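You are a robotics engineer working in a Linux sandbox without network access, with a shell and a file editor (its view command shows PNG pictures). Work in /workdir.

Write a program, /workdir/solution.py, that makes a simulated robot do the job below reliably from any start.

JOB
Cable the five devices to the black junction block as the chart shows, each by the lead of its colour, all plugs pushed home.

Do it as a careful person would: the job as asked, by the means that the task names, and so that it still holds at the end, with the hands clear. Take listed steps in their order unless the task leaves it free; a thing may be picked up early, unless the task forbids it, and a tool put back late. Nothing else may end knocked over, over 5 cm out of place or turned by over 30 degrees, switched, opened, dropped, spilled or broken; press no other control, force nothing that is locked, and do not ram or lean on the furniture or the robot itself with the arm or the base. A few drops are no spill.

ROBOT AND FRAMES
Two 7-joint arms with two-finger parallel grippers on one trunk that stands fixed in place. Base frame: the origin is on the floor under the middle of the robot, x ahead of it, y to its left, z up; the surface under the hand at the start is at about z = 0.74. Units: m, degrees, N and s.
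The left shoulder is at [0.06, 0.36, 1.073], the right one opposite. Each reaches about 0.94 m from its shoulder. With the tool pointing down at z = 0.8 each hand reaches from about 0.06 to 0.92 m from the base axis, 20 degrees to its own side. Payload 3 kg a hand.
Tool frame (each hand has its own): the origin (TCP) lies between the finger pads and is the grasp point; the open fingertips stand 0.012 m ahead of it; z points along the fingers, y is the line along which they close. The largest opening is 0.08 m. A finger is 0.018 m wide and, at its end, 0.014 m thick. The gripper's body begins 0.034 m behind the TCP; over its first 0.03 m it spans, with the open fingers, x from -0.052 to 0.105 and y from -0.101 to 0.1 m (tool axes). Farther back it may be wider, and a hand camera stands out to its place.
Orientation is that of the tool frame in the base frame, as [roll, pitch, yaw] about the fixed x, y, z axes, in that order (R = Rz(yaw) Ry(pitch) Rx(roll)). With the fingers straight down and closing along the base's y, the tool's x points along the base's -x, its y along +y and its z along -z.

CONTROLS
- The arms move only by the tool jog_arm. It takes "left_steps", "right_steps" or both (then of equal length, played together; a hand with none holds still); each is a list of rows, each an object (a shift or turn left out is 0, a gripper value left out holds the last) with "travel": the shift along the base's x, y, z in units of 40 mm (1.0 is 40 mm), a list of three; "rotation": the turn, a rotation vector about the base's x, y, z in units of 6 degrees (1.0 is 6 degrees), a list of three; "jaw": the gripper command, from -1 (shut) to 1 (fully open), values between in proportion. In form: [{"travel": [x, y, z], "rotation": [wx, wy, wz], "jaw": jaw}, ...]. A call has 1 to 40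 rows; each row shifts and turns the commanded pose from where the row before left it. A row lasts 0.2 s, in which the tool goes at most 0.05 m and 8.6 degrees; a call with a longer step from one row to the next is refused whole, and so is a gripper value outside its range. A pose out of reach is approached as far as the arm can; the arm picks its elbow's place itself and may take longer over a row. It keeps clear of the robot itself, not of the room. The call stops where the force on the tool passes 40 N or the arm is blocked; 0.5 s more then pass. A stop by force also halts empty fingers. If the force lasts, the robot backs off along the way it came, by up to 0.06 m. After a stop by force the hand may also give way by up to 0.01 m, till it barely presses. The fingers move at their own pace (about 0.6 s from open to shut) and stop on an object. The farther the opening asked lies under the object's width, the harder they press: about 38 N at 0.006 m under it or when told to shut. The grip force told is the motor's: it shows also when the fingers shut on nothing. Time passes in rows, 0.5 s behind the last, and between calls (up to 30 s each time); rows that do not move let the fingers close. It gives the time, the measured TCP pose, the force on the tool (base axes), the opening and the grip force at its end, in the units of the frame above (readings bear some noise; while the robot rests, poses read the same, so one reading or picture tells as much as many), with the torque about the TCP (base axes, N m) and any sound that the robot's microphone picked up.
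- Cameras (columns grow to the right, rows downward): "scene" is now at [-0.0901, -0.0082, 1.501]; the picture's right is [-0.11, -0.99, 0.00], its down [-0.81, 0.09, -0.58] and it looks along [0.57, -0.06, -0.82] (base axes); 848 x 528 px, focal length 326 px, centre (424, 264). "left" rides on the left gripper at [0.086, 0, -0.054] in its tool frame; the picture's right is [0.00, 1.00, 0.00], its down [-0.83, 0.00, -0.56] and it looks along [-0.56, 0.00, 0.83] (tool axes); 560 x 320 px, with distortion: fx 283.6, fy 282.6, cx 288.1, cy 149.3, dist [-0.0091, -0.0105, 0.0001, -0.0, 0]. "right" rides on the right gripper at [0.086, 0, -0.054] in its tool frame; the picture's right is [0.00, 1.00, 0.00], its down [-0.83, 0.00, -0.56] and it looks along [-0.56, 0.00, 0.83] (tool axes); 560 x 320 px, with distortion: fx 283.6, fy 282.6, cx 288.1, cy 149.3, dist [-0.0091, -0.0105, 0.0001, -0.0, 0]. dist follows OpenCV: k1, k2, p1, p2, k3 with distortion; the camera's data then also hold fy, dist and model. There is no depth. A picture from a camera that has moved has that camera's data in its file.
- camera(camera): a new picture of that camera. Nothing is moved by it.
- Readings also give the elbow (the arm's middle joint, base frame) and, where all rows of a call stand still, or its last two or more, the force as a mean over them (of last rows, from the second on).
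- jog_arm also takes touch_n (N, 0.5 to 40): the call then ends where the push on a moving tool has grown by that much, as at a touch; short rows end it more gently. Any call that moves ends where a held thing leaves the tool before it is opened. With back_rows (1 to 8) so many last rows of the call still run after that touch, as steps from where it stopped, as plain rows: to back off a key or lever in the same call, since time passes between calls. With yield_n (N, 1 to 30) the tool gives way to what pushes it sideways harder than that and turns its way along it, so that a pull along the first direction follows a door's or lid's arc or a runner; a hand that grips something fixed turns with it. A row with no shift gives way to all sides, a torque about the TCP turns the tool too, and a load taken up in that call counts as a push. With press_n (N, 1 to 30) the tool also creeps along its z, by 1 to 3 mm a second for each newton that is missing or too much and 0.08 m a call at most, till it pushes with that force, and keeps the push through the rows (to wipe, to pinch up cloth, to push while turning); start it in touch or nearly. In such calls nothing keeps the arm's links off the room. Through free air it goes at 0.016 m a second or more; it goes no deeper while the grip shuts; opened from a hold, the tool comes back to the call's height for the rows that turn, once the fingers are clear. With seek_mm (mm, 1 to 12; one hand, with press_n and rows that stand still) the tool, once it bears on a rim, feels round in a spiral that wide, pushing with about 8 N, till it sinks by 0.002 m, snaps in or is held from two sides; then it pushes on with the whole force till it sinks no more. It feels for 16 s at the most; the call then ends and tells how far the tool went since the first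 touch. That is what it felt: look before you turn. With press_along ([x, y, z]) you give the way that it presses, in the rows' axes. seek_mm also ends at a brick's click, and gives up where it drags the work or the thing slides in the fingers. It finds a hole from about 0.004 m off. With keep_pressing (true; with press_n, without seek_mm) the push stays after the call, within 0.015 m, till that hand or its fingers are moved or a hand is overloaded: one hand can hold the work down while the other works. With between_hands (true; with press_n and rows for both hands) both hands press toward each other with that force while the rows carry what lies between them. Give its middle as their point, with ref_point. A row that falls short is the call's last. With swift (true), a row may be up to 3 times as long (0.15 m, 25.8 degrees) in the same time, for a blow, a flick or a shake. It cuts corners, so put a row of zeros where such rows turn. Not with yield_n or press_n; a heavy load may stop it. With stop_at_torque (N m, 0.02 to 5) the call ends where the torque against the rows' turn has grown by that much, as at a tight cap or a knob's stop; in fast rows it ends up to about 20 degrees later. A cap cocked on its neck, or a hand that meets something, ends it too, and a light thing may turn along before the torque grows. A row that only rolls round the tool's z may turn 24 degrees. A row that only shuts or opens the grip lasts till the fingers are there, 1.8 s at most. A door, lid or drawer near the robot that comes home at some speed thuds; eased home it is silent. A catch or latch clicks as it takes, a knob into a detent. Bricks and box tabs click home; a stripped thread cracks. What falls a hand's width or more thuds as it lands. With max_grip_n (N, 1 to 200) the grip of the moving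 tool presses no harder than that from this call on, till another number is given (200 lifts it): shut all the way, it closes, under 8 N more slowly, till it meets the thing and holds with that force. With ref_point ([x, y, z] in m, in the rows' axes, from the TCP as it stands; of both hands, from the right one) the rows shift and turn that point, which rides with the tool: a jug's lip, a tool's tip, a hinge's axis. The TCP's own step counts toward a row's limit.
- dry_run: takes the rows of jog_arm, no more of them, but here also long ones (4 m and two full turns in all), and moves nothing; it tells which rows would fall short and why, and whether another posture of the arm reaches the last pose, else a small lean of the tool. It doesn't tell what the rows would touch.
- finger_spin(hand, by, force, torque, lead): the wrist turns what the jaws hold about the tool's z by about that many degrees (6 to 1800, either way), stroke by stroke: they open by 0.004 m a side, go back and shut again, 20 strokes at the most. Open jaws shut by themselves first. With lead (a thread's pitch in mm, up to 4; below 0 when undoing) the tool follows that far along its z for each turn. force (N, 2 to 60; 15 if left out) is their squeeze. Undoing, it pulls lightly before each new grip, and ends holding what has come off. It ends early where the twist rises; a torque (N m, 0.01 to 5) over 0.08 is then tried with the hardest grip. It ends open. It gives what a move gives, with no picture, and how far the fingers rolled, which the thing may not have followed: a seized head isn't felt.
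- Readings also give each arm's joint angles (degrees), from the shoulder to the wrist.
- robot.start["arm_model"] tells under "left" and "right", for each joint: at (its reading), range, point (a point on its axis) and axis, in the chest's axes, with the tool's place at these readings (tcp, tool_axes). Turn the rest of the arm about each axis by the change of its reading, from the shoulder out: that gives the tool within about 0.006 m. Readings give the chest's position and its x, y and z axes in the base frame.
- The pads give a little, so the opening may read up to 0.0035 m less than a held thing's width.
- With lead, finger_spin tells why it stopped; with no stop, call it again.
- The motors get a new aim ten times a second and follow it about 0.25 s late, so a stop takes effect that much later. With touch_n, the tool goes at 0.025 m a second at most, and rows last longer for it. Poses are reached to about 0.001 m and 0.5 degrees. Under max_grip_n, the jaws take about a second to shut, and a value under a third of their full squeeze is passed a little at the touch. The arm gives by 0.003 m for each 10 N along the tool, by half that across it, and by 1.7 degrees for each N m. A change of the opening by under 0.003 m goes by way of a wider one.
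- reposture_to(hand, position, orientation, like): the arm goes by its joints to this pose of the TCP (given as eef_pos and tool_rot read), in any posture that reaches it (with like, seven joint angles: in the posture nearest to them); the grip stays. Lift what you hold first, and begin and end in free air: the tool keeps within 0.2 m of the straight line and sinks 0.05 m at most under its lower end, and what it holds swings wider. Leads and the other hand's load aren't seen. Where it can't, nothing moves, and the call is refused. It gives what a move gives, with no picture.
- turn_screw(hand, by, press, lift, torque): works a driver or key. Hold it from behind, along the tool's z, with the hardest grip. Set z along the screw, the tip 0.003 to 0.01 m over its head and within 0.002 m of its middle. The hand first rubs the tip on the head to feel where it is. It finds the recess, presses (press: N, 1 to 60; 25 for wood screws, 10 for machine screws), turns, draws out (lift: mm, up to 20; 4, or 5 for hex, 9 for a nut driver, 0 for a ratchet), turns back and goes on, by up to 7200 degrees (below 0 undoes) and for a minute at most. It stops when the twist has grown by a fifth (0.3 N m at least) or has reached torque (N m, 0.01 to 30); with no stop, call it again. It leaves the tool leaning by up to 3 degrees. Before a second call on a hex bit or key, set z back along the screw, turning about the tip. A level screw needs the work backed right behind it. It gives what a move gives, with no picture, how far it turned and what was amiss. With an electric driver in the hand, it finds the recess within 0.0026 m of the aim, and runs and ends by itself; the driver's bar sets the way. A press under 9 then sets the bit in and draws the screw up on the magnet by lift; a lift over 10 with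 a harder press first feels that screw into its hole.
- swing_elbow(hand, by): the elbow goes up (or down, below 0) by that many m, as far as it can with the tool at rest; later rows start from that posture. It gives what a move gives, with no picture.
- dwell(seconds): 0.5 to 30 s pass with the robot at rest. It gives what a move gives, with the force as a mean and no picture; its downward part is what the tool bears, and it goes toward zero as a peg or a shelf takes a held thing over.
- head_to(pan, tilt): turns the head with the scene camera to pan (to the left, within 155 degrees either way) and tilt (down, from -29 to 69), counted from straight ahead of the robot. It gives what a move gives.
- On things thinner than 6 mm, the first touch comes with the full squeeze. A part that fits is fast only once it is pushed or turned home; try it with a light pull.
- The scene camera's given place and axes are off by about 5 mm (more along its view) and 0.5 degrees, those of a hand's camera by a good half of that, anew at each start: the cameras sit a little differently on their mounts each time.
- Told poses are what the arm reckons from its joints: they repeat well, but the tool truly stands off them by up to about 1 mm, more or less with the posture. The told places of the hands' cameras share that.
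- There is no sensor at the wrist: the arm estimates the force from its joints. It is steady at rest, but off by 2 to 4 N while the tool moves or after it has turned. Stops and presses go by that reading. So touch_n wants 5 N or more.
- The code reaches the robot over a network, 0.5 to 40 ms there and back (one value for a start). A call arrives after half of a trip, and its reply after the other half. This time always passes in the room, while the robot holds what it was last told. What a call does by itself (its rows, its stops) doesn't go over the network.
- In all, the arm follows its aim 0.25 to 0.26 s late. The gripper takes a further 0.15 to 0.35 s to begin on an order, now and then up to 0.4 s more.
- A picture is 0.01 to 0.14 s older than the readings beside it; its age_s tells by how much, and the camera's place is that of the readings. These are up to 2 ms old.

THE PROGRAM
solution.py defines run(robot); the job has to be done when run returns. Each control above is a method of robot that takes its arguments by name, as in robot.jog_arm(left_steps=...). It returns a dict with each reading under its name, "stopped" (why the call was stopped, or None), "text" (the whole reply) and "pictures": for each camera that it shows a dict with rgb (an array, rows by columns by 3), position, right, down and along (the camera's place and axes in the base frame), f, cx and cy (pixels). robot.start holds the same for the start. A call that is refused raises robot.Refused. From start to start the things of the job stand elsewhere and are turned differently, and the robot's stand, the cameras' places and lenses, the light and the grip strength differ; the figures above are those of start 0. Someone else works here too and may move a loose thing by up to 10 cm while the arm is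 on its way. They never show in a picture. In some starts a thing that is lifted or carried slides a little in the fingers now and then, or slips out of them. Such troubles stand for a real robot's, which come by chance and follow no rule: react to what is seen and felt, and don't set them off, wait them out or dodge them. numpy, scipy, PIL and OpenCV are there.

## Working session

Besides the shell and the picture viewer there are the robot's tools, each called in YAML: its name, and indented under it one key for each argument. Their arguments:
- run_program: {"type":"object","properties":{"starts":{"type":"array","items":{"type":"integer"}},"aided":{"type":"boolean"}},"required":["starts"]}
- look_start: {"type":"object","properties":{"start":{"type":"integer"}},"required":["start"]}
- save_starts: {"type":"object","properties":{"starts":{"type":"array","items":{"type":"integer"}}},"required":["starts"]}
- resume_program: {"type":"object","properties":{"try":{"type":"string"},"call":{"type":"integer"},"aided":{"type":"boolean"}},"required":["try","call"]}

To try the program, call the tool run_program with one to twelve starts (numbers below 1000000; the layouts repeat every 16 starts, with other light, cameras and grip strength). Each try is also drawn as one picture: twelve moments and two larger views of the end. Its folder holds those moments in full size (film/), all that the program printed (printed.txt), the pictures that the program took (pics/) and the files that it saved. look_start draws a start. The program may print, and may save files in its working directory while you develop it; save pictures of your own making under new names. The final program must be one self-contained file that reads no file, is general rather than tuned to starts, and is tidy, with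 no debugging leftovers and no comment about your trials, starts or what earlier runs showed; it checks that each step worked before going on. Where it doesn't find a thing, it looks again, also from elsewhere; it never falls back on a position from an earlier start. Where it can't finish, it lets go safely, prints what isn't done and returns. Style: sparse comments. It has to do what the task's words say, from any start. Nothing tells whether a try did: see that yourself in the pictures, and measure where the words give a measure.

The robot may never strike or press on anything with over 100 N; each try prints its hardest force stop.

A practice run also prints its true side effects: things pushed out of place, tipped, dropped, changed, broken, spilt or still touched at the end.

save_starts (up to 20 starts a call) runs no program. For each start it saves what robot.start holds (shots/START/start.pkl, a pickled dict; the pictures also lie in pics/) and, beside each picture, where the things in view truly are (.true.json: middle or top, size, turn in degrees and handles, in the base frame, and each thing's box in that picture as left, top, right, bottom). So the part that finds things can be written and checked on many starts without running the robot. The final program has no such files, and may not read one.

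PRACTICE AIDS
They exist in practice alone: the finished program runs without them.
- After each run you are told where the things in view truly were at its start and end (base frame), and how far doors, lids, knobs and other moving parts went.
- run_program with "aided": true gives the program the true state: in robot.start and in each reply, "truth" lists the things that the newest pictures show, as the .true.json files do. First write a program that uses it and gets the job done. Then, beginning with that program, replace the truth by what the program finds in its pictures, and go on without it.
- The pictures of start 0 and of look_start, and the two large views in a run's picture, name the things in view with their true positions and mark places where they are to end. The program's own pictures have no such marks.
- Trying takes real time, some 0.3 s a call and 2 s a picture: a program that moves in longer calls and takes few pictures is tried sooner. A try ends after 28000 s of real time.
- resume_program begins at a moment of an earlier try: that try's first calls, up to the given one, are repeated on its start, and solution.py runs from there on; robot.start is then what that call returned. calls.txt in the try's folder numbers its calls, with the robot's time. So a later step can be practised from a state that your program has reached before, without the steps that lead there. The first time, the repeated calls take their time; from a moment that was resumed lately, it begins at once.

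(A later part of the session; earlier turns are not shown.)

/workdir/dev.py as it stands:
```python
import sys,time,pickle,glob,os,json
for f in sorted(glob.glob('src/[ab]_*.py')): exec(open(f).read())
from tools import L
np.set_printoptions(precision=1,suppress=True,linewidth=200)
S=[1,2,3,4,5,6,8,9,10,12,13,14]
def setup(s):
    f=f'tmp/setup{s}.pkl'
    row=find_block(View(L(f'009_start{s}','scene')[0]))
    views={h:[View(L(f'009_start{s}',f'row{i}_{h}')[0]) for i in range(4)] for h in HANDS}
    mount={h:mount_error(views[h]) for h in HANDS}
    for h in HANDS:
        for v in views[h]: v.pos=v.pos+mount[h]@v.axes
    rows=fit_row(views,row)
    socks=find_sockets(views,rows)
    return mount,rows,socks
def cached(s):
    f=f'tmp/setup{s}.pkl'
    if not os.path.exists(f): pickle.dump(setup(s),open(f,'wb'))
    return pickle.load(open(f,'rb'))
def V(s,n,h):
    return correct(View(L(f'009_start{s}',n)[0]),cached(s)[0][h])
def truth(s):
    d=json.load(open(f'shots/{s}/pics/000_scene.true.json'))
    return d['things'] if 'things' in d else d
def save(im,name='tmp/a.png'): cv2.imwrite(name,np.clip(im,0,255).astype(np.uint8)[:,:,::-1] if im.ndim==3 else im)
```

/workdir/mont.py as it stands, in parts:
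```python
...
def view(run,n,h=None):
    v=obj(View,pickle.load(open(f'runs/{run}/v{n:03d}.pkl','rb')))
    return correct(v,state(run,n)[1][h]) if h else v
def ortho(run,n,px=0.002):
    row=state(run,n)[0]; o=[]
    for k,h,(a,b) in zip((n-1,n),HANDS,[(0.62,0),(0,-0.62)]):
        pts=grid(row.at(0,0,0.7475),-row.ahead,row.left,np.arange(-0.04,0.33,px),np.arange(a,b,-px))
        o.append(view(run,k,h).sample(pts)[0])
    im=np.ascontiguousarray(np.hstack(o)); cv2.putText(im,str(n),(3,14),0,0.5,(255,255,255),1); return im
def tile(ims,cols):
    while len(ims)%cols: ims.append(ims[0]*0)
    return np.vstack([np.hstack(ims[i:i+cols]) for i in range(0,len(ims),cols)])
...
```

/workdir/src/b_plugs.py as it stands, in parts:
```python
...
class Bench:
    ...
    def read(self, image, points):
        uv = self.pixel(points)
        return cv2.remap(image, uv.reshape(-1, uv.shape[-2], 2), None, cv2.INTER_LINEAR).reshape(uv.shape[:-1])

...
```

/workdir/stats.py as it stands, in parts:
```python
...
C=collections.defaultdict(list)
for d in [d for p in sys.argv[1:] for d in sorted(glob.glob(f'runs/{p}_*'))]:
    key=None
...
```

run_program:
  starts: [16,18,19,20,21,22,23,24,25,26,27,29]

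```text
start 16: the program ran to its end; ended at 391 s after 243 calls; force stops 0; side effects: none; picture: runs/019_start16/film.png
truly, at the start (base frame, m): orange lead middle [0.429, 0.075, 0.743]; orange plug middle [0.422, 0.347, 0.747], turned -179.0 degrees; orange plug middle [0.435, -0.197, 0.747], turned -179.0 degrees; green lead middle [0.309, -0.09, 0.743]; green plug middle [0.297, 0.182, 0.747], turned -177.0 degrees; green plug middle [0.322, -0.361, 0.747], turned -177.0 degrees; purple lead middle [0.377, 0.017, 0.743]; purple plug middle [0.376, 0.289, 0.747], turned -180.0 degrees; purple plug middle [0.379, -0.255, 0.747], turned -180.0 degrees; yellow lead middle [0.485, 0.113, 0.743]; yellow plug middle [0.495, 0.384, 0.747], turned 178.0 degrees; yellow plug middle [0.474, -0.159, 0.747], turned 178.0 degrees; black lead middle [0.34, 0.029, 0.743]; black plug middle [0.341, 0.301, 0.747], turned 180.0 degrees; black plug middle [0.34, -0.243, 0.747], turned 180.0 degrees; cabling chart middle [0.809, 0.095, 0.918], turned -83.0 degrees
truly, at the end (base frame, m): orange lead middle [0.405, 0.27, 0.758]; orange plug middle [0.537, 0.4, 0.782], turned 90.0 degrees; orange plug middle [0.537, 0.146, 0.782], turned -90.0 degrees; green lead middle [0.403, 0.17, 0.76]; green plug middle [0.537, 0.29, 0.781], turned 90.0 degrees; green plug middle [0.537, 0.054, 0.782], turned -90.0 degrees; purple lead middle [0.409, 0.054, 0.759]; purple plug middle [0.537, 0.192, 0.782], turned 90.0 degrees; purple plug middle [0.537, -0.09, 0.781], turned -90.0 degrees; yellow lead middle [0.413, -0.058, 0.757]; yellow plug middle [0.537, 0.1, 0.781], turned 90.0 degrees; yellow plug middle [0.537, -0.2, 0.782], turned -90.0 degrees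; black lead middle [0.416, -0.149, 0.76]; black plug middle [0.537, 0.008, 0.782], turned 90.0 degrees; black plug middle [0.537, -0.31, 0.782], turned -90.0 degrees
time 390.5 home 10 cpu 84

start 18: the program ran to its end; ended at 532 s after 328 calls; force stops 0; side effects: none; picture: runs/019_start18/film.png
truly, at the start (base frame, m): orange lead middle [0.536, 0.067, 0.743]; orange plug middle [0.517, 0.337, 0.747], turned -177.0 degrees; orange plug middle [0.56, -0.203, 0.747], turned -177.0 degrees; green lead middle [0.369, -0.121, 0.743]; green plug middle [0.363, 0.151, 0.747], turned -179.0 degrees; green plug middle [0.376, -0.393, 0.747], turned -179.0 degrees; purple lead middle [0.436, -0.019, 0.743]; purple plug middle [0.43, 0.253, 0.747], turned -179.0 degrees; purple plug middle [0.44, -0.291, 0.747], turned -179.0 degrees; yellow lead middle [0.523, -0.107, 0.744]; yellow plug middle [0.546, 0.164, 0.747], turned 172.0 degrees; yellow plug middle [0.505, -0.379, 0.747], turned 176.0 degrees; black lead middle [0.493, -0.032, 0.743]; black plug middle [0.492, 0.24, 0.747], turned -180.0 degrees; black plug middle [0.494, -0.304, 0.747], turned -180.0 degrees; cabling chart middle [0.875, -0.101, 0.918], turned -98.0 degrees
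truly, at the end (base frame, m): orange lead middle [0.471, 0.14, 0.759]; orange plug middle [0.587, 0.3, 0.782], turned 90.0 degrees; orange plug middle [0.587, 0.046, 0.782], turned -90.0 degrees; green lead middle [0.453, 0.071, 0.76]; green plug middle [0.587, 0.189, 0.782], turned 91.0 degrees; green plug middle [0.587, -0.046, 0.782], turned -90.0 degrees; purple lead middle [0.46, -0.053, 0.758]; purple plug middle [0.587, 0.091, 0.782], turned 91.0 degrees; purple plug middle [0.587, -0.19, 0.782], turned -90.0 degrees; yellow lead middle [0.476, -0.124, 0.762]; yellow plug middle [0.587, 0.0, 0.782], turned 89.0 degrees; yellow plug middle [0.587, -0.3, 0.782], turned -90.0 degrees; black lead middle [0.467, -0.261, 0.757]; black plug middle [0.586, -0.094, 0.781], turned 93.0 degrees; black plug middle [0.587, -0.41, 0.782], turned -90.0 degrees
time 531.7 home 10 cpu 121

start 19: the program ran to its end; ended at 583 s after 321 calls; force stops 0; side effects: none; picture: runs/019_start19/film.png
truly, at the start (base frame, m): orange lead middle [0.464, 0.106, 0.745]; orange plug middle [0.498, 0.373, 0.748], turned 171.0 degrees; orange plug middle [0.5, -0.156, 0.748], turned -158.0 degrees; green lead middle [0.335, -0.075, 0.743]; green plug middle [0.313, 0.196, 0.747], turned -175.0 degrees; green plug middle [0.358, -0.346, 0.747], turned -175.0 degrees; purple lead middle [0.463, -0.046, 0.743]; purple plug middle [0.515, 0.221, 0.748], turned 169.0 degrees; purple plug middle [0.411, -0.313, 0.748], turned 168.0 degrees; yellow lead middle [0.47, 0.011, 0.745]; yellow plug middle [0.452, 0.281, 0.748], turned -179.0 degrees; yellow plug middle [0.526, -0.253, 0.748], turned -162.0 degrees; black lead middle [0.363, 0.125, 0.745];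 black plug middle [0.322, 0.394, 0.747], turned -175.0 degrees; black plug middle [0.429, -0.138, 0.747], turned -166.0 degrees; cabling chart middle [0.813, -0.038, 0.918], turned -99.0 degrees
truly, at the end (base frame, m): orange lead middle [0.416, 0.239, 0.766]; orange plug middle [0.537, 0.145, 0.782], turned -88.0 degrees; green lead middle [0.406, 0.19, 0.762]; green plug middle [0.537, 0.29, 0.781], turned 90.0 degrees; green plug middle [0.537, 0.054, 0.783], turned -90.0 degrees; purple lead middle [0.419, 0.027, 0.76]; purple plug middle [0.537, 0.192, 0.782], turned 90.0 degrees; purple plug middle [0.537, -0.09, 0.782], turned -90.0 degrees; yellow lead middle [0.424, -0.021, 0.76]; yellow plug middle [0.537, 0.1, 0.781], turned -90.0 degrees; yellow plug middle [0.537, -0.2, 0.782], turned 90.0 degrees; black lead middle [0.419, -0.168, 0.761]; black plug middle [0.537, 0.007, 0.782], turned 91.0 degrees; black plug middle [0.537, -0.31, 0.783], turned -91.0 degrees
time 582.8 home 10 cpu 134

start 20: the program ran to its end; ended at 466 s after 262 calls; force stops 0; side effects: io green lead a on the floor; io green lead b on the floor; picture: runs/019_start20/film.png
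truly, at the start (base frame, m): orange lead middle [0.593, 0.141, 0.743]; orange plug middle [0.567, 0.412, 0.747], turned -177.0 degrees; orange plug middle [0.607, -0.13, 0.747], turned -174.0 degrees; green lead middle [0.389, -0.019, 0.743]; green plug middle [0.385, 0.253, 0.747], turned -179.0 degrees; green plug middle [0.394, -0.291, 0.747], turned -179.0 degrees; purple lead middle [0.509, 0.081, 0.744]; purple plug middle [0.592, 0.335, 0.748], turned 160.0 degrees; purple plug middle [0.486, -0.186, 0.747], turned -179.0 degrees; yellow lead middle [0.557, 0.049, 0.743]; yellow plug middle [0.538, 0.32, 0.747], turned 176.0 degrees; yellow plug middle [0.578, -0.223, 0.747], turned -177.0 degrees; black lead middle [0.463, -0.002, 0.743]; black plug middle [0.477, 0.27, 0.747], turned 177.0 degrees; black plug middle [0.449, -0.273, 0.747], turned 177.0 degrees
truly, at the end (base frame, m): orange lead middle [0.505, 0.225, 0.759]; orange plug middle [0.637, 0.35, 0.783], turned 90.0 degrees; orange plug middle [0.637, 0.096, 0.781], turned -90.0 degrees; green lead middle [0.355, 0.603, 0.005]; green plug middle [0.215, 0.383, 0.008], turned -54.0 degrees; purple lead middle [0.51, 0.002, 0.763]; purple plug middle [0.637, 0.142, 0.781], turned -95.0 degrees; purple plug middle [0.637, -0.14, 0.782], turned -94.0 degrees; yellow lead middle [0.515, -0.106, 0.758]; yellow plug middle [0.637, 0.05, 0.782], turned 90.0 degrees; yellow plug middle [0.637, -0.25, 0.782], turned -90.0 degrees; black lead middle [0.517, -0.2, 0.759]; black plug middle [0.637, -0.042, 0.781], turned 90.0 degrees; black plug middle [0.637, -0.36, 0.782], turned -90.0 degrees
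time 466.4 home 8 cpu 130
Not done: the green lead's device end.
Not done: the green lead's block end.

start 21: the program ran to its end; ended at 414 s after 254 calls; force stops 0; side effects: io green lead a on the floor; io green lead b on the floor; picture: runs/019_start21/film.png
truly, at the start (base frame, m): orange lead middle [0.457, 0.09, 0.745]; orange plug middle [0.515, 0.348, 0.747], turned -174.0 degrees; orange plug middle [0.408, -0.169, 0.747], turned -174.0 degrees; green lead middle [0.281, 0.101, 0.743]; green plug middle [0.279, 0.373, 0.747], turned -180.0 degrees; green plug middle [0.283, -0.171, 0.747], turned -180.0 degrees; purple lead middle [0.371, -0.019, 0.743]; purple plug middle [0.361, 0.253, 0.747], turned -178.0 degrees; purple plug middle [0.381, -0.291, 0.747], turned -178.0 degrees; yellow lead middle [0.454, 0.114, 0.743]; yellow plug middle [0.409, 0.369, 0.747], turned 166.0 degrees; yellow plug middle [0.509, -0.141, 0.747], turned 173.0 degrees; black lead middle [0.335, 0.062, 0.743]; black plug middle [0.323, 0.334, 0.747], turned -178.0 degrees; black plug middle [0.346, -0.21, 0.747], turned -178.0 degrees; cabling chart middle [0.802, 0.029, 0.918], turned -100.0 degrees
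truly, at the end (base frame, m): orange lead middle [0.449, 0.215, 0.771]; orange plug middle [0.537, 0.399, 0.782], turned -87.0 degrees; orange plug middle [0.537, 0.145, 0.781], turned -90.0 degrees; green lead middle [0.23, 0.661, 0.008]; green plug middle [0.095, 0.432, 0.008], turned 133.0 degrees; purple lead middle [0.412, 0.037, 0.766]; purple plug middle [0.537, 0.192, 0.783], turned 90.0 degrees; purple plug middle [0.537, -0.09, 0.782], turned -90.0 degrees; yellow lead middle [0.456, 0.003, 0.777]; yellow plug middle [0.537, 0.1, 0.782], turned -91.0 degrees; yellow plug middle [0.537, -0.2, 0.782], turned 89.0 degrees; black lead middle [0.417, -0.148, 0.759]; black plug middle [0.537, 0.008, 0.782], turned 90.0 degrees; black plug middle [0.537, -0.31, 0.782], turned -90.0 degrees
time 414.0 home 8 cpu 113
Not done: the green lead's device end.
Not done: the green lead's block end.

start 22: the program ran to its end; ended at 609 s after 356 calls; force stops 0; side effects: none; picture: runs/019_start22/film.png
truly, at the start (base frame, m): orange lead middle [0.515, -0.053, 0.743]; orange plug middle [0.5, 0.219, 0.747], turned 178.0 degrees; orange plug middle [0.528, -0.325, 0.747], turned 179.0 degrees; green lead middle [0.368, -0.156, 0.743]; green plug middle [0.302, 0.106, 0.747], turned -176.0 degrees; green plug middle [0.43, -0.419, 0.747], turned -168.0 degrees; purple lead middle [0.497, -0.201, 0.744]; purple plug middle [0.53, 0.068, 0.747], turned 164.0 degrees; purple plug middle [0.492, -0.473, 0.747], turned 180.0 degrees; yellow lead middle [0.467, -0.115, 0.743]; yellow plug middle [0.46, 0.157, 0.747], turned -178.0 degrees; yellow plug middle [0.475, -0.387, 0.747], turned -178.0 degrees; black lead middle [0.351, 0.029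, 0.745]; black plug middle [0.335, 0.299, 0.747], turned -177.0 degrees; black plug middle [0.323, -0.239, 0.747], turned 170.0 degrees; cabling chart middle [0.772, -0.145, 0.918], turned -94.0 degrees
truly, at the end (base frame, m): orange lead middle [0.43, 0.081, 0.763]; orange plug middle [0.537, 0.25, 0.782], turned 90.0 degrees; orange plug middle [0.537, -0.004, 0.781], turned -90.0 degrees; green lead middle [0.418, -0.02, 0.761]; green plug middle [0.537, 0.14, 0.781], turned 89.0 degrees; green plug middle [0.537, -0.096, 0.781], turned -89.0 degrees; purple lead middle [0.434, -0.139, 0.759]; purple plug middle [0.536, 0.042, 0.781], turned 92.0 degrees; purple plug middle [0.537, -0.24, 0.781], turned -89.0 degrees; yellow lead middle [0.42, -0.196, 0.759]; yellow plug middle [0.537, -0.05, 0.782], turned 90.0 degrees; yellow plug middle [0.537, -0.35, 0.782], turned -90.0 degrees; black lead middle [0.424, -0.283, 0.761]; black plug middle [0.537, -0.142, 0.781], turned 90.0 degrees; black plug middle [0.537, -0.46, 0.782], turned -90.0 degrees
time 609.3 home 10 cpu 126

start 23: the program ran to its end; ended at 348 s after 229 calls; force stops 0; side effects: none; picture: runs/019_start23/film.png
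truly, at the start (base frame, m): orange lead middle [0.445, 0.068, 0.743]; orange plug middle [0.448, 0.34, 0.747], turned 179.0 degrees; orange plug middle [0.441, -0.204, 0.747], turned 179.0 degrees; green lead middle [0.291, -0.063, 0.743]; green plug middle [0.295, 0.209, 0.747], turned 179.0 degrees; green plug middle [0.288, -0.335, 0.747], turned 179.0 degrees; purple lead middle [0.389, -0.14, 0.743]; purple plug middle [0.365, 0.131, 0.747], turned -175.0 degrees; purple plug middle [0.412, -0.411, 0.747], turned -175.0 degrees; yellow lead middle [0.503, -0.15, 0.743]; yellow plug middle [0.513, 0.122, 0.747], turned 178.0 degrees; yellow plug middle [0.493, -0.421, 0.747], turned 178.0 degrees; black lead middle [0.348, 0.094, 0.743]; black plug middle [0.368, 0.365, 0.747], turned 176.0 degrees; black plug middle [0.327, -0.177, 0.747], turned 176.0 degrees; cabling chart middle [0.806, -0.113, 0.918], turned -93.0 degrees
truly, at the end (base frame, m): orange lead middle [0.405, 0.173, 0.758]; orange plug middle [0.537, 0.3, 0.782], turned 90.0 degrees; orange plug middle [0.537, 0.046, 0.782], turned -90.0 degrees; green lead middle [0.403, 0.069, 0.76]; green plug middle [0.537, 0.19, 0.782], turned 89.0 degrees; green plug middle [0.537, -0.046, 0.782], turned -90.0 degrees; purple lead middle [0.409, -0.048, 0.759]; purple plug middle [0.537, 0.092, 0.782], turned 90.0 degrees; purple plug middle [0.537, -0.19, 0.782], turned -90.0 degrees; yellow lead middle [0.414, -0.157, 0.757]; yellow plug middle [0.537, 0.0, 0.782], turned 90.0 degrees; yellow plug middle [0.537, -0.3, 0.782], turned -90.0 degrees; black lead middle [0.417, -0.25, 0.76]; black plug middle [0.537, -0.092, 0.782], turned 90.0 degrees; black plug middle [0.537, -0.41, 0.782],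 turned -90.0 degrees
time 348.4 home 10 cpu 80

start 24: the program ran to its end; ended at 610 s after 338 calls; force stops 0; side effects: none; picture: runs/019_start24/film.png
truly, at the start (base frame, m): orange lead middle [0.471, 0.007, 0.744]; orange plug middle [0.451, 0.278, 0.747], turned -178.0 degrees; orange plug middle [0.475, -0.264, 0.747], turned 180.0 degrees; green lead middle [0.297, -0.179, 0.743]; green plug middle [0.279, 0.093, 0.747], turned -176.0 degrees; green plug middle [0.315, -0.45, 0.747], turned -176.0 degrees; purple lead middle [0.345, -0.149, 0.743]; purple plug middle [0.318, 0.122, 0.747], turned -174.0 degrees; purple plug middle [0.371, -0.42, 0.747], turned -174.0 degrees; yellow lead middle [0.524, 0.013, 0.743]; yellow plug middle [0.517, 0.284, 0.747], turned -179.0 degrees; yellow plug middle [0.53, -0.259, 0.747], turned -179.0 degrees; black lead middle [0.457, -0.078, 0.743]; black plug middle [0.396, 0.185, 0.747], turned -171.0 degrees; black plug middle [0.519, -0.34, 0.747], turned -179.0 degrees; cabling chart middle [0.817, -0.089, 0.918], turned -99.0 degrees
truly, at the end (base frame, m): orange lead middle [0.467, 0.043, 0.768]; orange plug middle [0.536, 0.246, 0.782], turned -81.0 degrees; orange plug middle [0.537, -0.005, 0.781], turned -87.0 degrees; green lead middle [0.403, 0.039, 0.76]; green plug middle [0.537, 0.14, 0.782], turned 90.0 degrees; green plug middle [0.537, -0.095, 0.781], turned -92.0 degrees; purple lead middle [0.409, -0.102, 0.757]; purple plug middle [0.537, 0.042, 0.781], turned 91.0 degrees; purple plug middle [0.537, -0.24, 0.781], turned -90.0 degrees; yellow lead middle [0.441, -0.203, 0.756]; yellow plug middle [0.537, -0.05, 0.782], turned 90.0 degrees; yellow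 plug middle [0.537, -0.35, 0.781], turned -91.0 degrees; black lead middle [0.463, -0.242, 0.768]; black plug middle [0.537, -0.141, 0.782], turned 88.0 degrees; black plug middle [0.537, -0.459, 0.782], turned -93.0 degrees
time 609.7 home 10 cpu 141

start 25: the program ran to its end; ended at 533 s after 309 calls; force stops 0; side effects: none; picture: runs/019_start25/film.png
truly, at the start (base frame, m): orange lead middle [0.487, 0.094, 0.744]; orange plug middle [0.466, 0.358, 0.747], turned 171.0 degrees; orange plug middle [0.523, -0.17, 0.747], turned 177.0 degrees; green lead middle [0.297, -0.105, 0.743]; green plug middle [0.276, 0.16, 0.747], turned 170.0 degrees; green plug middle [0.345, -0.37, 0.747], turned -179.0 degrees; purple lead middle [0.408, 0.048, 0.743]; purple plug middle [0.422, 0.32, 0.747], turned 177.0 degrees; purple plug middle [0.394, -0.223, 0.747], turned 177.0 degrees; yellow lead middle [0.491, -0.111, 0.743]; yellow plug middle [0.517, 0.159, 0.747], turned 176.0 degrees; yellow plug middle [0.475, -0.382, 0.747], turned 176.0 degrees; black lead middle [0.323, 0.01, 0.744]; black plug middle [0.299, 0.281, 0.747], turned -174.0 degrees; black plug middle [0.317, -0.261, 0.748], turned 170.0 degrees; cabling chart middle [0.829, 0.13, 0.918], turned -111.0 degrees
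truly, at the end (base frame, m): orange lead middle [0.419, 0.189, 0.76]; orange plug middle [0.537, 0.35, 0.782], turned 90.0 degrees; orange plug middle [0.537, 0.096, 0.782], turned -90.0 degrees; green lead middle [0.414, 0.091, 0.761]; green plug middle [0.537, 0.24, 0.783], turned 90.0 degrees; green plug middle [0.537, 0.004, 0.782], turned -90.0 degrees; purple lead middle [0.411, -0.011, 0.757]; purple plug middle [0.537, 0.142, 0.782], turned 90.0 degrees; purple plug middle [0.537, -0.14, 0.781], turned -90.0 degrees; yellow lead middle [0.423, -0.073, 0.76]; yellow plug middle [0.536, 0.05, 0.782], turned 89.0 degrees; yellow plug middle [0.537, -0.25, 0.782], turned -90.0 degrees; black lead middle [0.429, -0.173, 0.765]; black plug middle [0.537, -0.042, 0.782], turned 90.0 degrees; black plug middle [0.537, -0.36, 0.781], turned -90.0 degrees
time 533.3 home 10 cpu 132

start 26: the program ran to its end; ended at 553 s after 345 calls; force stops 0; side effects: none; picture: runs/019_start26/film.png
truly, at the start (base frame, m): orange lead middle [0.501, -0.045, 0.746]; orange plug middle [0.509, 0.228, 0.747], turned 176.0 degrees; orange plug middle [0.502, -0.317, 0.747], turned -179.0 degrees; green lead middle [0.305, 0.048, 0.743]; green plug middle [0.303, 0.32, 0.747], turned -180.0 degrees; green plug middle [0.307, -0.224, 0.747], turned -180.0 degrees; purple lead middle [0.375, -0.008, 0.743]; purple plug middle [0.396, 0.263, 0.747], turned 176.0 degrees; purple plug middle [0.354, -0.279, 0.747], turned 176.0 degrees; yellow lead middle [0.507, 0.059, 0.743]; yellow plug middle [0.527, 0.329, 0.747], turned 180.0 degrees; yellow plug middle [0.481, -0.211, 0.747], turned 178.0 degrees; black lead middle [0.414, 0.101, 0.743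]; black plug middle [0.426, 0.373, 0.747], turned 178.0 degrees; black plug middle [0.403, -0.171, 0.747], turned 178.0 degrees; cabling chart middle [0.836, 0.113, 0.918], turned -79.0 degrees
truly, at the end (base frame, m): orange lead middle [0.461, 0.195, 0.77]; orange plug middle [0.537, 0.397, 0.782], turned 97.0 degrees; orange plug middle [0.537, 0.145, 0.782], turned -87.0 degrees; green lead middle [0.403, 0.172, 0.761]; green plug middle [0.537, 0.29, 0.782], turned 90.0 degrees; green plug middle [0.537, 0.054, 0.782], turned -90.0 degrees; purple lead middle [0.409, 0.049, 0.76]; purple plug middle [0.537, 0.192, 0.782], turned 91.0 degrees; purple plug middle [0.537, -0.09, 0.782], turned -90.0 degrees; yellow lead middle [0.457, -0.006, 0.764]; yellow plug middle [0.537, 0.1, 0.782], turned 90.0 degrees; yellow plug middle [0.537, -0.2, 0.782], turned -90.0 degrees; black lead middle [0.462, -0.093, 0.771]; black plug middle [0.537, 0.008, 0.782], turned 89.0 degrees; black plug middle [0.537, -0.309, 0.782], turned -94.0 degrees
time 553.2 home 10 cpu 130

start 27: the program ran to its end; ended at 416 s after 272 calls; force stops 0; side effects: none; picture: runs/019_start27/film.png
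truly, at the start (base frame, m): orange lead middle [0.41, 0.061, 0.745]; orange plug middle [0.442, 0.33, 0.747], turned 174.0 degrees; orange plug middle [0.419, -0.207, 0.747], turned -166.0 degrees; green lead middle [0.305, -0.121, 0.743]; green plug middle [0.286, 0.151, 0.747], turned -176.0 degrees; green plug middle [0.323, -0.392, 0.747], turned -176.0 degrees; purple lead middle [0.502, -0.047, 0.743]; purple plug middle [0.5, 0.225, 0.747], turned -180.0 degrees; purple plug middle [0.504, -0.319, 0.747], turned -180.0 degrees; yellow lead middle [0.426, 0.024, 0.743]; yellow plug middle [0.389, 0.292, 0.747], turned -179.0 degrees; yellow plug middle [0.466, -0.243, 0.747], turned -176.0 degrees; black lead middle [0.347, -0.011, 0.743]; black plug middle [0.342, 0.261, 0.747], turned -179.0 degrees; black plug middle [0.353, -0.283, 0.747], turned -179.0 degrees; cabling chart middle [0.771, -0.119, 0.918], turned -93.0 degrees
truly, at the end (base frame, m): orange lead middle [0.415, 0.146, 0.759]; orange plug middle [0.537, 0.3, 0.782], turned 90.0 degrees; orange plug middle [0.537, 0.046, 0.782], turned -90.0 degrees; green lead middle [0.403, 0.069, 0.76]; green plug middle [0.537, 0.19, 0.782], turned 90.0 degrees; green plug middle [0.537, -0.046, 0.782], turned -90.0 degrees; purple lead middle [0.412, -0.057, 0.757]; purple plug middle [0.537, 0.092, 0.782], turned 90.0 degrees; purple plug middle [0.537, -0.19, 0.782], turned -90.0 degrees; yellow lead middle [0.428, -0.117, 0.76]; yellow plug middle [0.537, 0.0, 0.782], turned 89.0 degrees; yellow plug middle [0.537, -0.3, 0.782], turned -90.0 degrees; black lead middle [0.417, -0.251, 0.759]; black plug middle [0.537, -0.092, 0.782], turned 90.0 degrees; black plug middle [0.537, -0.41,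 0.782], turned -90.0 degrees
time 416.4 home 10 cpu 102

start 29: the program ran to its end; ended at 377 s after 248 calls; force stops 0; side effects: none; picture: runs/019_start29/film.png
truly, at the start (base frame, m): orange lead middle [0.463, -0.017, 0.743]; orange plug middle [0.454, 0.255, 0.747], turned -179.0 degrees; orange plug middle [0.481, -0.289, 0.747], turned -175.0 degrees; green lead middle [0.359, -0.201, 0.743]; green plug middle [0.357, 0.071, 0.747], turned -179.0 degrees; green plug middle [0.362, -0.473, 0.747], turned -179.0 degrees; purple lead middle [0.544, -0.021, 0.743]; purple plug middle [0.5, 0.245, 0.747], turned -177.0 degrees; purple plug middle [0.568, -0.288, 0.747], turned 175.0 degrees; yellow lead middle [0.53, -0.176, 0.744]; yellow plug middle [0.548, 0.094, 0.747], turned -178.0 degrees; yellow plug middle [0.523, -0.446, 0.747], turned -177.0 degrees; black lead middle [0.437, -0.191, 0.743]; black plug middle [0.405, 0.079, 0.747], turned -173.0 degrees; black plug middle [0.475, -0.461, 0.747], turned -171.0 degrees; cabling chart middle [0.83, -0.036, 0.918], turned -90.0 degrees
truly, at the end (base frame, m): orange lead middle [0.455, 0.122, 0.76]; orange plug middle [0.587, 0.25, 0.782], turned 90.0 degrees; orange plug middle [0.587, -0.004, 0.782], turned -90.0 degrees; green lead middle [0.453, 0.022, 0.762]; green plug middle [0.587, 0.14, 0.783], turned 90.0 degrees; green plug middle [0.587, -0.096, 0.782], turned -90.0 degrees; purple lead middle [0.462, -0.106, 0.758]; purple plug middle [0.587, 0.041, 0.782], turned 91.0 degrees; purple plug middle [0.587, -0.24, 0.782], turned -90.0 degrees; yellow lead middle [0.463, -0.203, 0.758]; yellow plug middle [0.587, -0.05, 0.782], turned 90.0 degrees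; yellow plug middle [0.587, -0.35, 0.782], turned -90.0 degrees; black lead middle [0.467, -0.302, 0.759]; black plug middle [0.587, -0.142, 0.782], turned 91.0 degrees; black plug middle [0.587, -0.46, 0.782], turned -90.0 degrees
time 376.6 home 10 cpu 82
```

```bash
cd /workdir; for s in 20 21; do head -12 runs/019_start$s/log.txt | cut -c1-250; sed -n 18,36p runs/019_start$s/calls.txt | cut -c1-150; done; python - <<'E'
exec(open('mont.py').read().split("if __name__")[0])
ims=[ortho(r,n,0.0016) for r in ('019_start20','019_start21') for n in (9,12)]
a=tile(ims,2)
b=np.hstack([cv2.resize(view(r,n).rgb,(a.shape[1]//3,int(a.shape[1]//3*320/560))) for r,n in (('019_start20',10),('019_start20',11),('019_start21',10))])
save(np.vstack([a[:,:b.shape[1]],b]))
E
```

```text
layout True [0.651 0.043 0.   ] {'left': array([ 1. ,  3.3, -6.5]), 'right': array([-0.1,  1. , -1.5])} 12.3
T18 survey v9 or(48,-168,-85|0.90) or(87,362,93|0.90) gr(269,202,91|0.88) gr(260,-328,-89|0.87) pu(168,-224,-89|0.89) pu(64,285,70|0.84) ye(76,-261,-88|0.92) ye(117,270,86|0.91) bl(178,220,87|0.97) bl(205,-311,-94|0.95)
  choose ('left', 'green', 'd0.269 u0.202', 'to 0.195', ('side', 91, 4, 1.0))
  close v10 ('off', array([ 3., -0.,  0.]), 0.82, 'side', 4, 'z0.7538', 1.0)
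  take True w 0.0135 z0.7533
    move ['left'] {'step': 0.008, 'touch_n': 6} SHORT None stopped in row 2 (left hand): the force on the tool changed by as much as was asked; the commanded pose now li 
  put True d0.245 u0.506 z0.7533
T43 survey v12 or(49,-168,-85|0.91) or(87,361,93|0.89) gr(263,-26,-92|0.91) gr(249,506,90|0.83) pu(168,-224,-89|0.87) pu(65,285,71|0.85) ye(77,-261,-88|0.91) ye(118,270,87|0.90) bl(178,219,88|0.97) bl(205,-311,-93|0.94)
  choose ('right', 'black', 'd0.205 u-0.311', 'to -0.404', ('side', -93, 4, 1.0))
  close v13 ('off', array([2. , 0.5, 0. ]), 0.91, 'side', 4, 'z0.7538', 1.0)
  take True w 0.0139 z0.7538
  put True d0.205 u-0.580 z0.7540
18 27.0 s camera
19 27.4 s dry_run
20 31.1 s jog_arm
21 32.5 s jog_arm
22 33.6 s jog_arm
23 36.7 s jog_arm
24 38.0 s jog_arm
25 39.5 s jog_arm
26 42.6 s jog_arm
27 42.6 s camera
28 42.8 s camera
29 47.6 s dry_run
30 50.5 s jog_arm
31 50.5 s camera
32 50.9 s dry_run
33 52.5 s jog_arm
34 53.8 s jog_arm
35 54.9 s jog_arm
36 57.7 s jog_arm
layout True [0.555 0.104 0.   ] {'left': array([-0.6, -4.8, -1.2]), 'right': array([ 1. , -1.9,  8.9])} 10.1
T15 survey v9 or(148,-269,-85|0.92) or(41,238,95|0.91) gr(277,264,90|0.88) gr(272,-270,-90|0.86) pu(195,143,92|0.88) pu(176,-390,-89|0.88) ye(149,259,76|0.91) ye(46,-243,-99|0.90) bl(232,224,92|0.97) bl(210,-309,-88|0.95)
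    cannot follow left [0.28  0.368 0.754] 90
    cannot follow left [0.28  0.368 0.756] 90
    cannot follow left [0.28  0.368 0.754] -90
    cannot follow left [0.28  0.377 0.762] 1
  choose ('left', 'green', 'd0.277 u0.264', 'to 0.185', ('ends', 0, -25, 1.95))
    cannot follow left [0.281 0.377 0.762] 1
  close v10 ('off', array([ 1. , -0.5,  0. ]), 0.89, 'ends', -25, 'z0.7629', 1.95)
  take True w 0.0452 z0.7626
    move ['left'] {'step': 0.008, 'touch_n': 6} SHORT None stopped in row 2 (left hand): the force on the tool changed by as much as was asked; the commanded pose now li 
  put True d0.245 u0.502 z0.7626
18 19.0 s dry_run
19 19.0 s dry_run
20 19.0 s dry_run
21 21.6 s jog_arm
22 21.6 s camera
23 22.4 s dry_run
24 22.4 s dry_run
25 23.4 s jog_arm
26 24.7 s jog_arm
27 26.6 s jog_arm
28 29.1 s jog_arm
29 30.5 s jog_arm
30 31.6 s jog_arm
31 34.3 s jog_arm
32 34.3 s camera
33 34.4 s camera
34 38.4 s dry_run
35 41.1 s jog_arm
36 41.1 s camera
```

View /workdir/tmp/a.png

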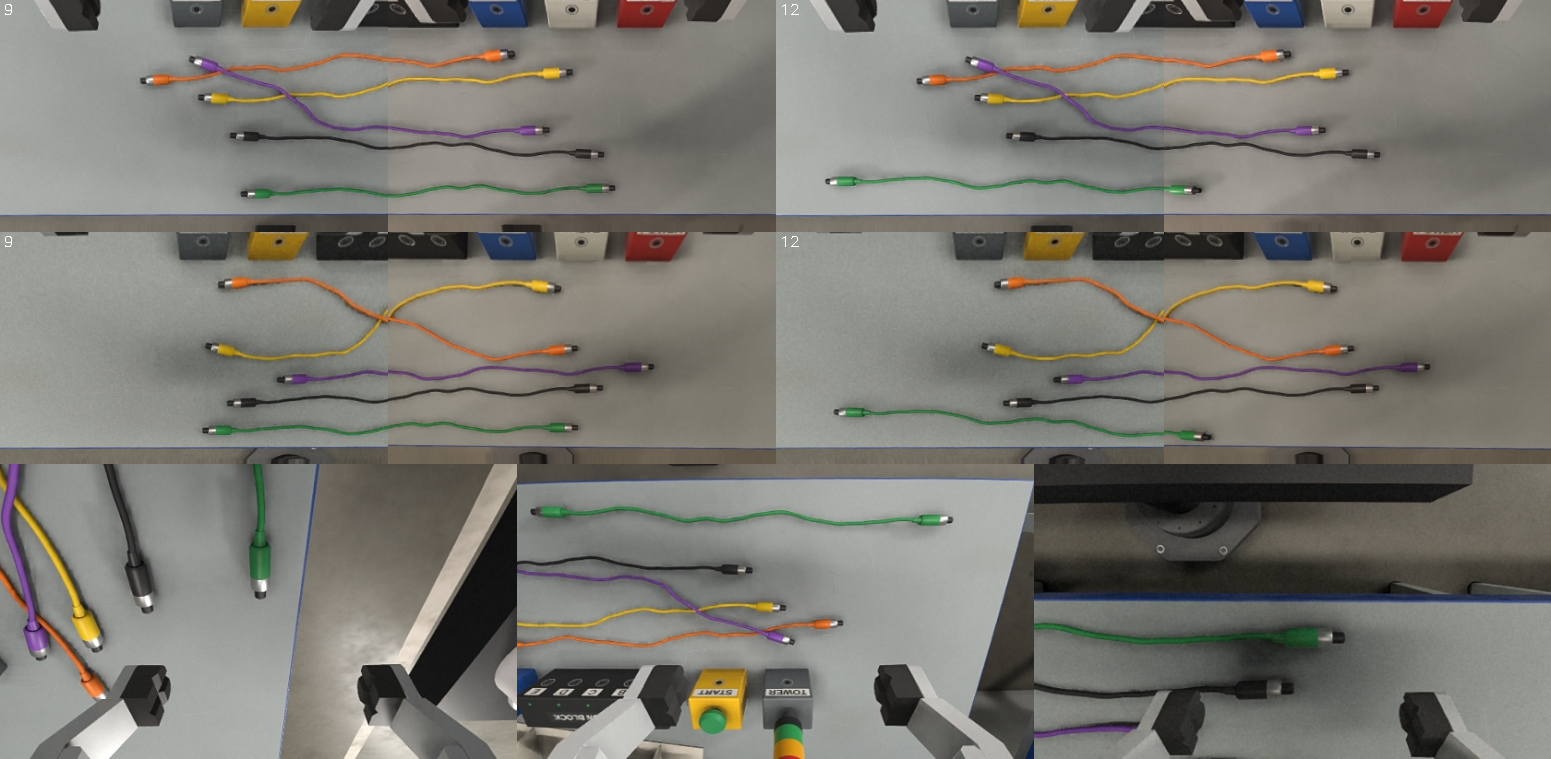

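```bash
cd /workdir; for s in 20 21; do grep -E "survey|choose" runs/019_start$s/log.txt | python -c "
import sys,re
for l in sys.stdin:
    if 'survey' in l: print(l.split()[0],l.split()[2],*re.findall(r'gr\(\S+',l),end=' ')
    else: print(l.strip()[7:90])
" | head -14; done; python - <<'E'
exec(open('mont.py').read().split("if __name__")[0])
ims=[]
for r in ('019_start20','019_start21'):
    ns=sorted(int(f[-7:-4]) for f in glob.glob(f'runs/{r}/state*.pkl'))
    ims+=[ortho(r,n,0.0024) for n in ns[2:11]]
save(tile(ims,3))
E
```

```text
T18 v9 gr(269,202,91|0.88) gr(260,-328,-89|0.87) ('left', 'green', 'd0.269 u0.202', 'to 0.195', ('side', 91, 4, 1.0))
T43 v12 gr(263,-26,-92|0.91) gr(249,506,90|0.83) ('right', 'black', 'd0.205 u-0.311', 'to -0.404', ('side', -93, 4, 1.0))
T63 v15 gr(262,-25,-92|0.90) gr(249,506,90|0.85) ('right', 'yellow', 'd0.077 u-0.261', 'to -0.294', ('ends', 3, 12, 1.63))
T84 v18 gr(263,-25,-92|0.90) gr(249,507,90|0.84) ('right', 'orange', 'd0.047 u-0.172', 'to 0.052', ('ends', 4, 12, 1.63))
T106 v21 gr(263,-25,-92|0.91) gr(249,507,90|0.85) (None, 'purple', 'd0.043 u0.136', 'to 0.098', None)
T124 v23 gr(262,-25,-92|0.87) gr(249,507,90|0.84) ('right', 'orange', 'd0.144 u-0.301', 'to 0.052', ('final', -85, 20, 0.3))
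T157 v26 gr(248,508,91|0.84) gr(271,-25,-87|0.76) ('left', 'orange', 'd0.054 u0.187', 'to 0.305', ('final', -12, 20, 0.0))
T168 v29 gr(248,507,91|0.84) gr(271,-24,-88|0.76) ('right', 'purple', 'd0.035 u-0.021', 'to -0.184', ('final', 2, 20, 0.08))
T180 v32 gr(248,507,91|0.84) gr(271,-24,-88|0.77) ('left', 'orange', 'd0.054 u0.187', 'to 0.305', ('final', -12, 20, 0.8))
T201 v35 gr(248,507,91|0.85) gr(271,-24,-88|0.76) ('right', 'purple', 'd0.034 u-0.022', 'to -0.184', ('final', 2, 20, 3.02))
T212 v38 gr(248,507,91|0.85) gr(270,-25,-88|0.74) (None, 'purple', 'd0.035 u-0.022', 'to -0.184', None)
T232 v40 ('left', 'purple', 'd0.177 u0.202', 'to 0.098', ('final', 17, 20, 0.0))
T272 v43 ('right', 'black', 'd0.232 u-0.062', 'to -0.086', ('final', 108, 20, 0.3))
T297 v46 ('left', 'yellow', 'd0.242 u-0.002', 'to 0.006', ('ends', 21, 12, 1.69))
T15 v9 gr(277,264,90|0.88) gr(272,-270,-90|0.86) ('left', 'green', 'd0.277 u0.264', 'to 0.185', ('ends', 0, -25, 1.95))
T34 v12 gr(248,492,88|0.82) gr(287,-37,-96|0.80) ('right', 'black', 'd0.210 u-0.309', 'to -0.417', ('side', -89, 4, 1.3))
T56 v15 gr(287,-37,-96|0.85) gr(248,492,88|0.83) ('left', 'orange', 'd0.041 u0.238', 'to 0.295', ('ends', 5, 20, 1.72))
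T82 v18 gr(287,-36,-96|0.89) gr(247,492,89|0.84) ('right', 'yellow', 'd0.046 u-0.248', 'to -0.306', ('ends', -7, 12, 1.64))
T101 v21 gr(247,492,89|0.84) gr(284,-43,-96|0.78) ('left', 'orange', 'd0.130 u-0.203', 'to 0.042', ('final', -88, 20, 0.3))
T134 v24 gr(287,-37,-95|0.88) gr(248,492,88|0.84) (None, 'yellow', 'd0.031 u-0.022', 'to -0.306', None)
T155 v26 ('left', 'yellow', 'd0.176 u0.352', 'to -0.005', ('final', 82, 20, 0.0))
T176 v29 ('left', 'yellow', 'd0.174 u0.353', 'to -0.005', ('final', 80, 20, 0.0))
T199 v32 ('left', 'purple', 'd0.263 u0.141', 'to 0.087', ('final', 103, 20, 0.0))
T222 v35 ('right', 'black', 'd0.297 u-0.072', 'to -0.097', ('final', 120, 20, 0.0))
T244 v38 ('left', 'orange', 'd0.058 u0.246', 'to 0.295', ('ends', 22, 12, 1.93))
T263 v41 ('left', 'orange', 'd0.069 u0.250', 'to 0.295', ('side', -22, 4, 2.25))
T283 v44 ('left', 'orange', 'd0.134 u0.257', 'to 0.295', ('final', 138, 20, 0.0))
T306 v47 ('right', 'yellow', 'd0.169 u-0.067', 'to -0.306', ('final', 1, 20, 0.0))
```

View /workdir/tmp/a.png

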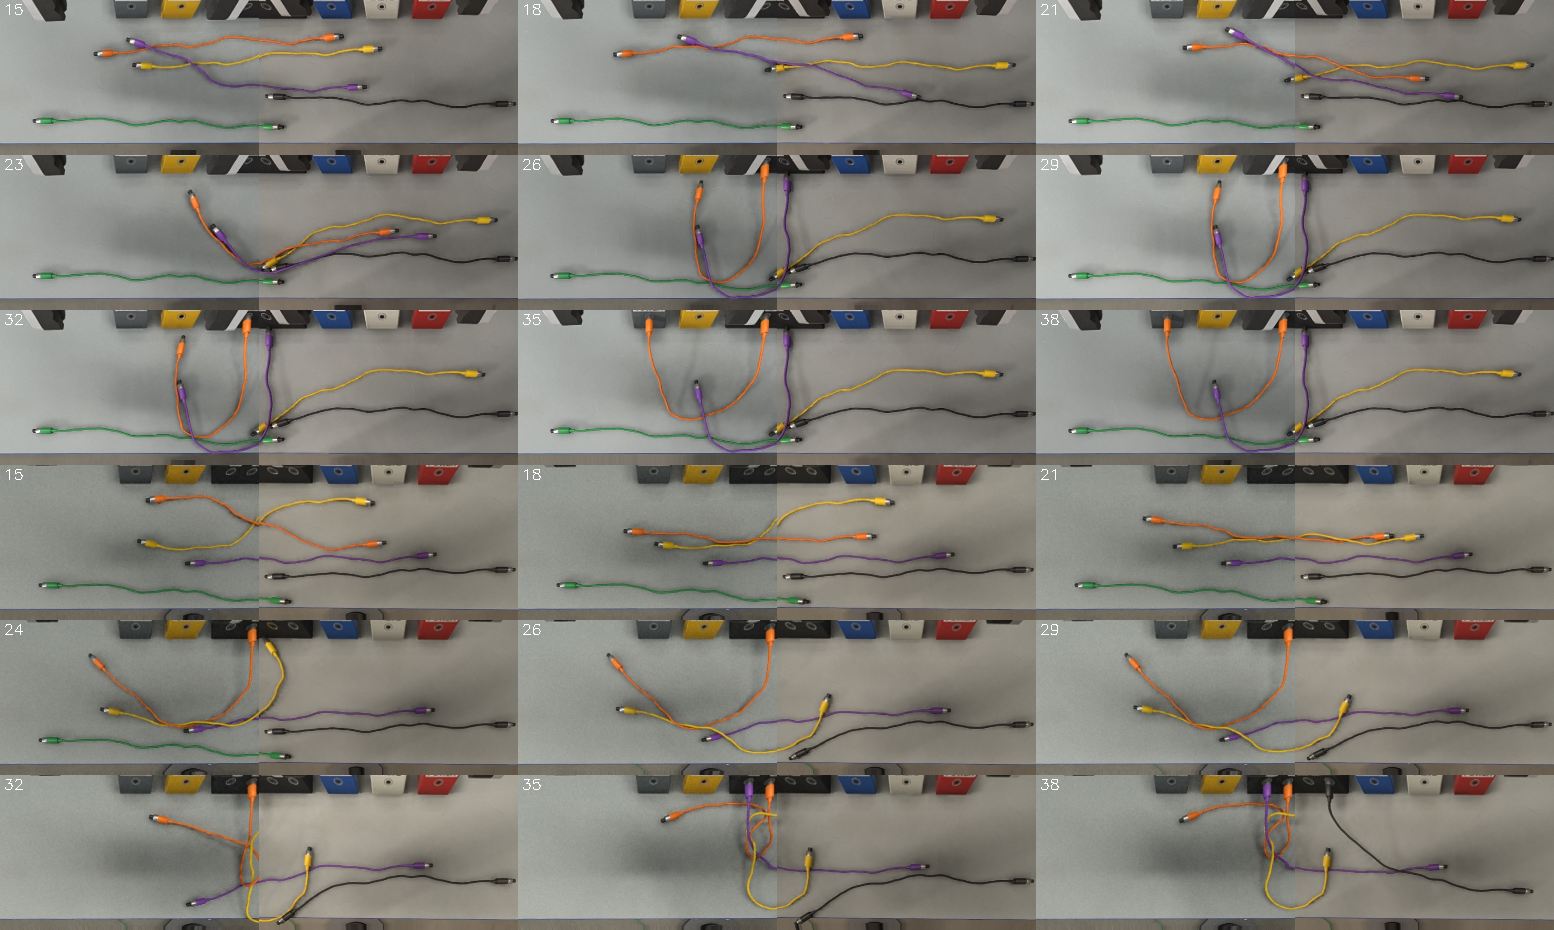

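```bash
cd /workdir; cat > tugs.py <<'E'
exec(open('mont.py').read().split("if __name__")[0])
import re
ims=[]
for d in [d for p in sys.argv[1:] for d in sorted(glob.glob(f'runs/{p}_*'))]:
    r=d[5:]; last=None; pend=None
    for l in open(d+'/log.txt'):
        m=re.match(r'T\d+ survey v(\d+)',l)
        if m:
            n=int(m[1])
            if pend:
                im=np.hstack([ortho(r,k,0.003)[:,25:-25] for k in (last,n)]); cv2.putText(im,f'{r[9:]} {pend}',(3,118),0,0.45,(255,0,0),1); ims.append(im)
            last=n; pend=None
        if l.startswith('  tugged'): pend=l.split()[1]
print(len(ims)); save(tile(ims,2))
E
python tugs.py 019 017; python stats.py 019
```

```text
33
('ends', -25, '') {'ok': 3, 'put': 1}
     put 019/26:10 d252
('ends', 12, '') {'ok': 36, 'put': 3, 'take': 3}
     take 019/18:64 d81 w0.0045; 019/20:47 d242 w0.0043; 019/22:55 d149 w0.004
     put 019/18:61 d82; 019/21:39 d58; 019/27:16 d53
('ends', 20, '') {'take': 3, 'ok': 5}
     take 019/18:25 d50 w0.0143; 019/25:16 d47 w0.0; 019/26:27 d52 w0.0
     ok d40 d41 d40 d38 d55
('ends', 26, '') {'put': 1}
     put 019/24:15 d26
     ok
('final', 20, '') {'ok': 87}
('final', 20, 'hi') {'ok': 32, 'push': 1, 'take': 3}
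     take 019/19:30 d126 w0.0157; 019/19:57 d136 w0.0162; 019/25:36 d144 w0.0031
     push 019/19:27 d93
('side', 4, '') {'ok': 25, 'take': 2}
     take 019/18:31 d35 wNone; 019/21:27 d176 wNone
('side', 4, 'hi') {'ok': 7}
('side', 24, '') {'ok': 1}
('side', 24, 'hi') {'ok': 1}
('tug', 0) {'ok': 12, 'take': 1}
     take 019/24:0 d37 w0.0
```

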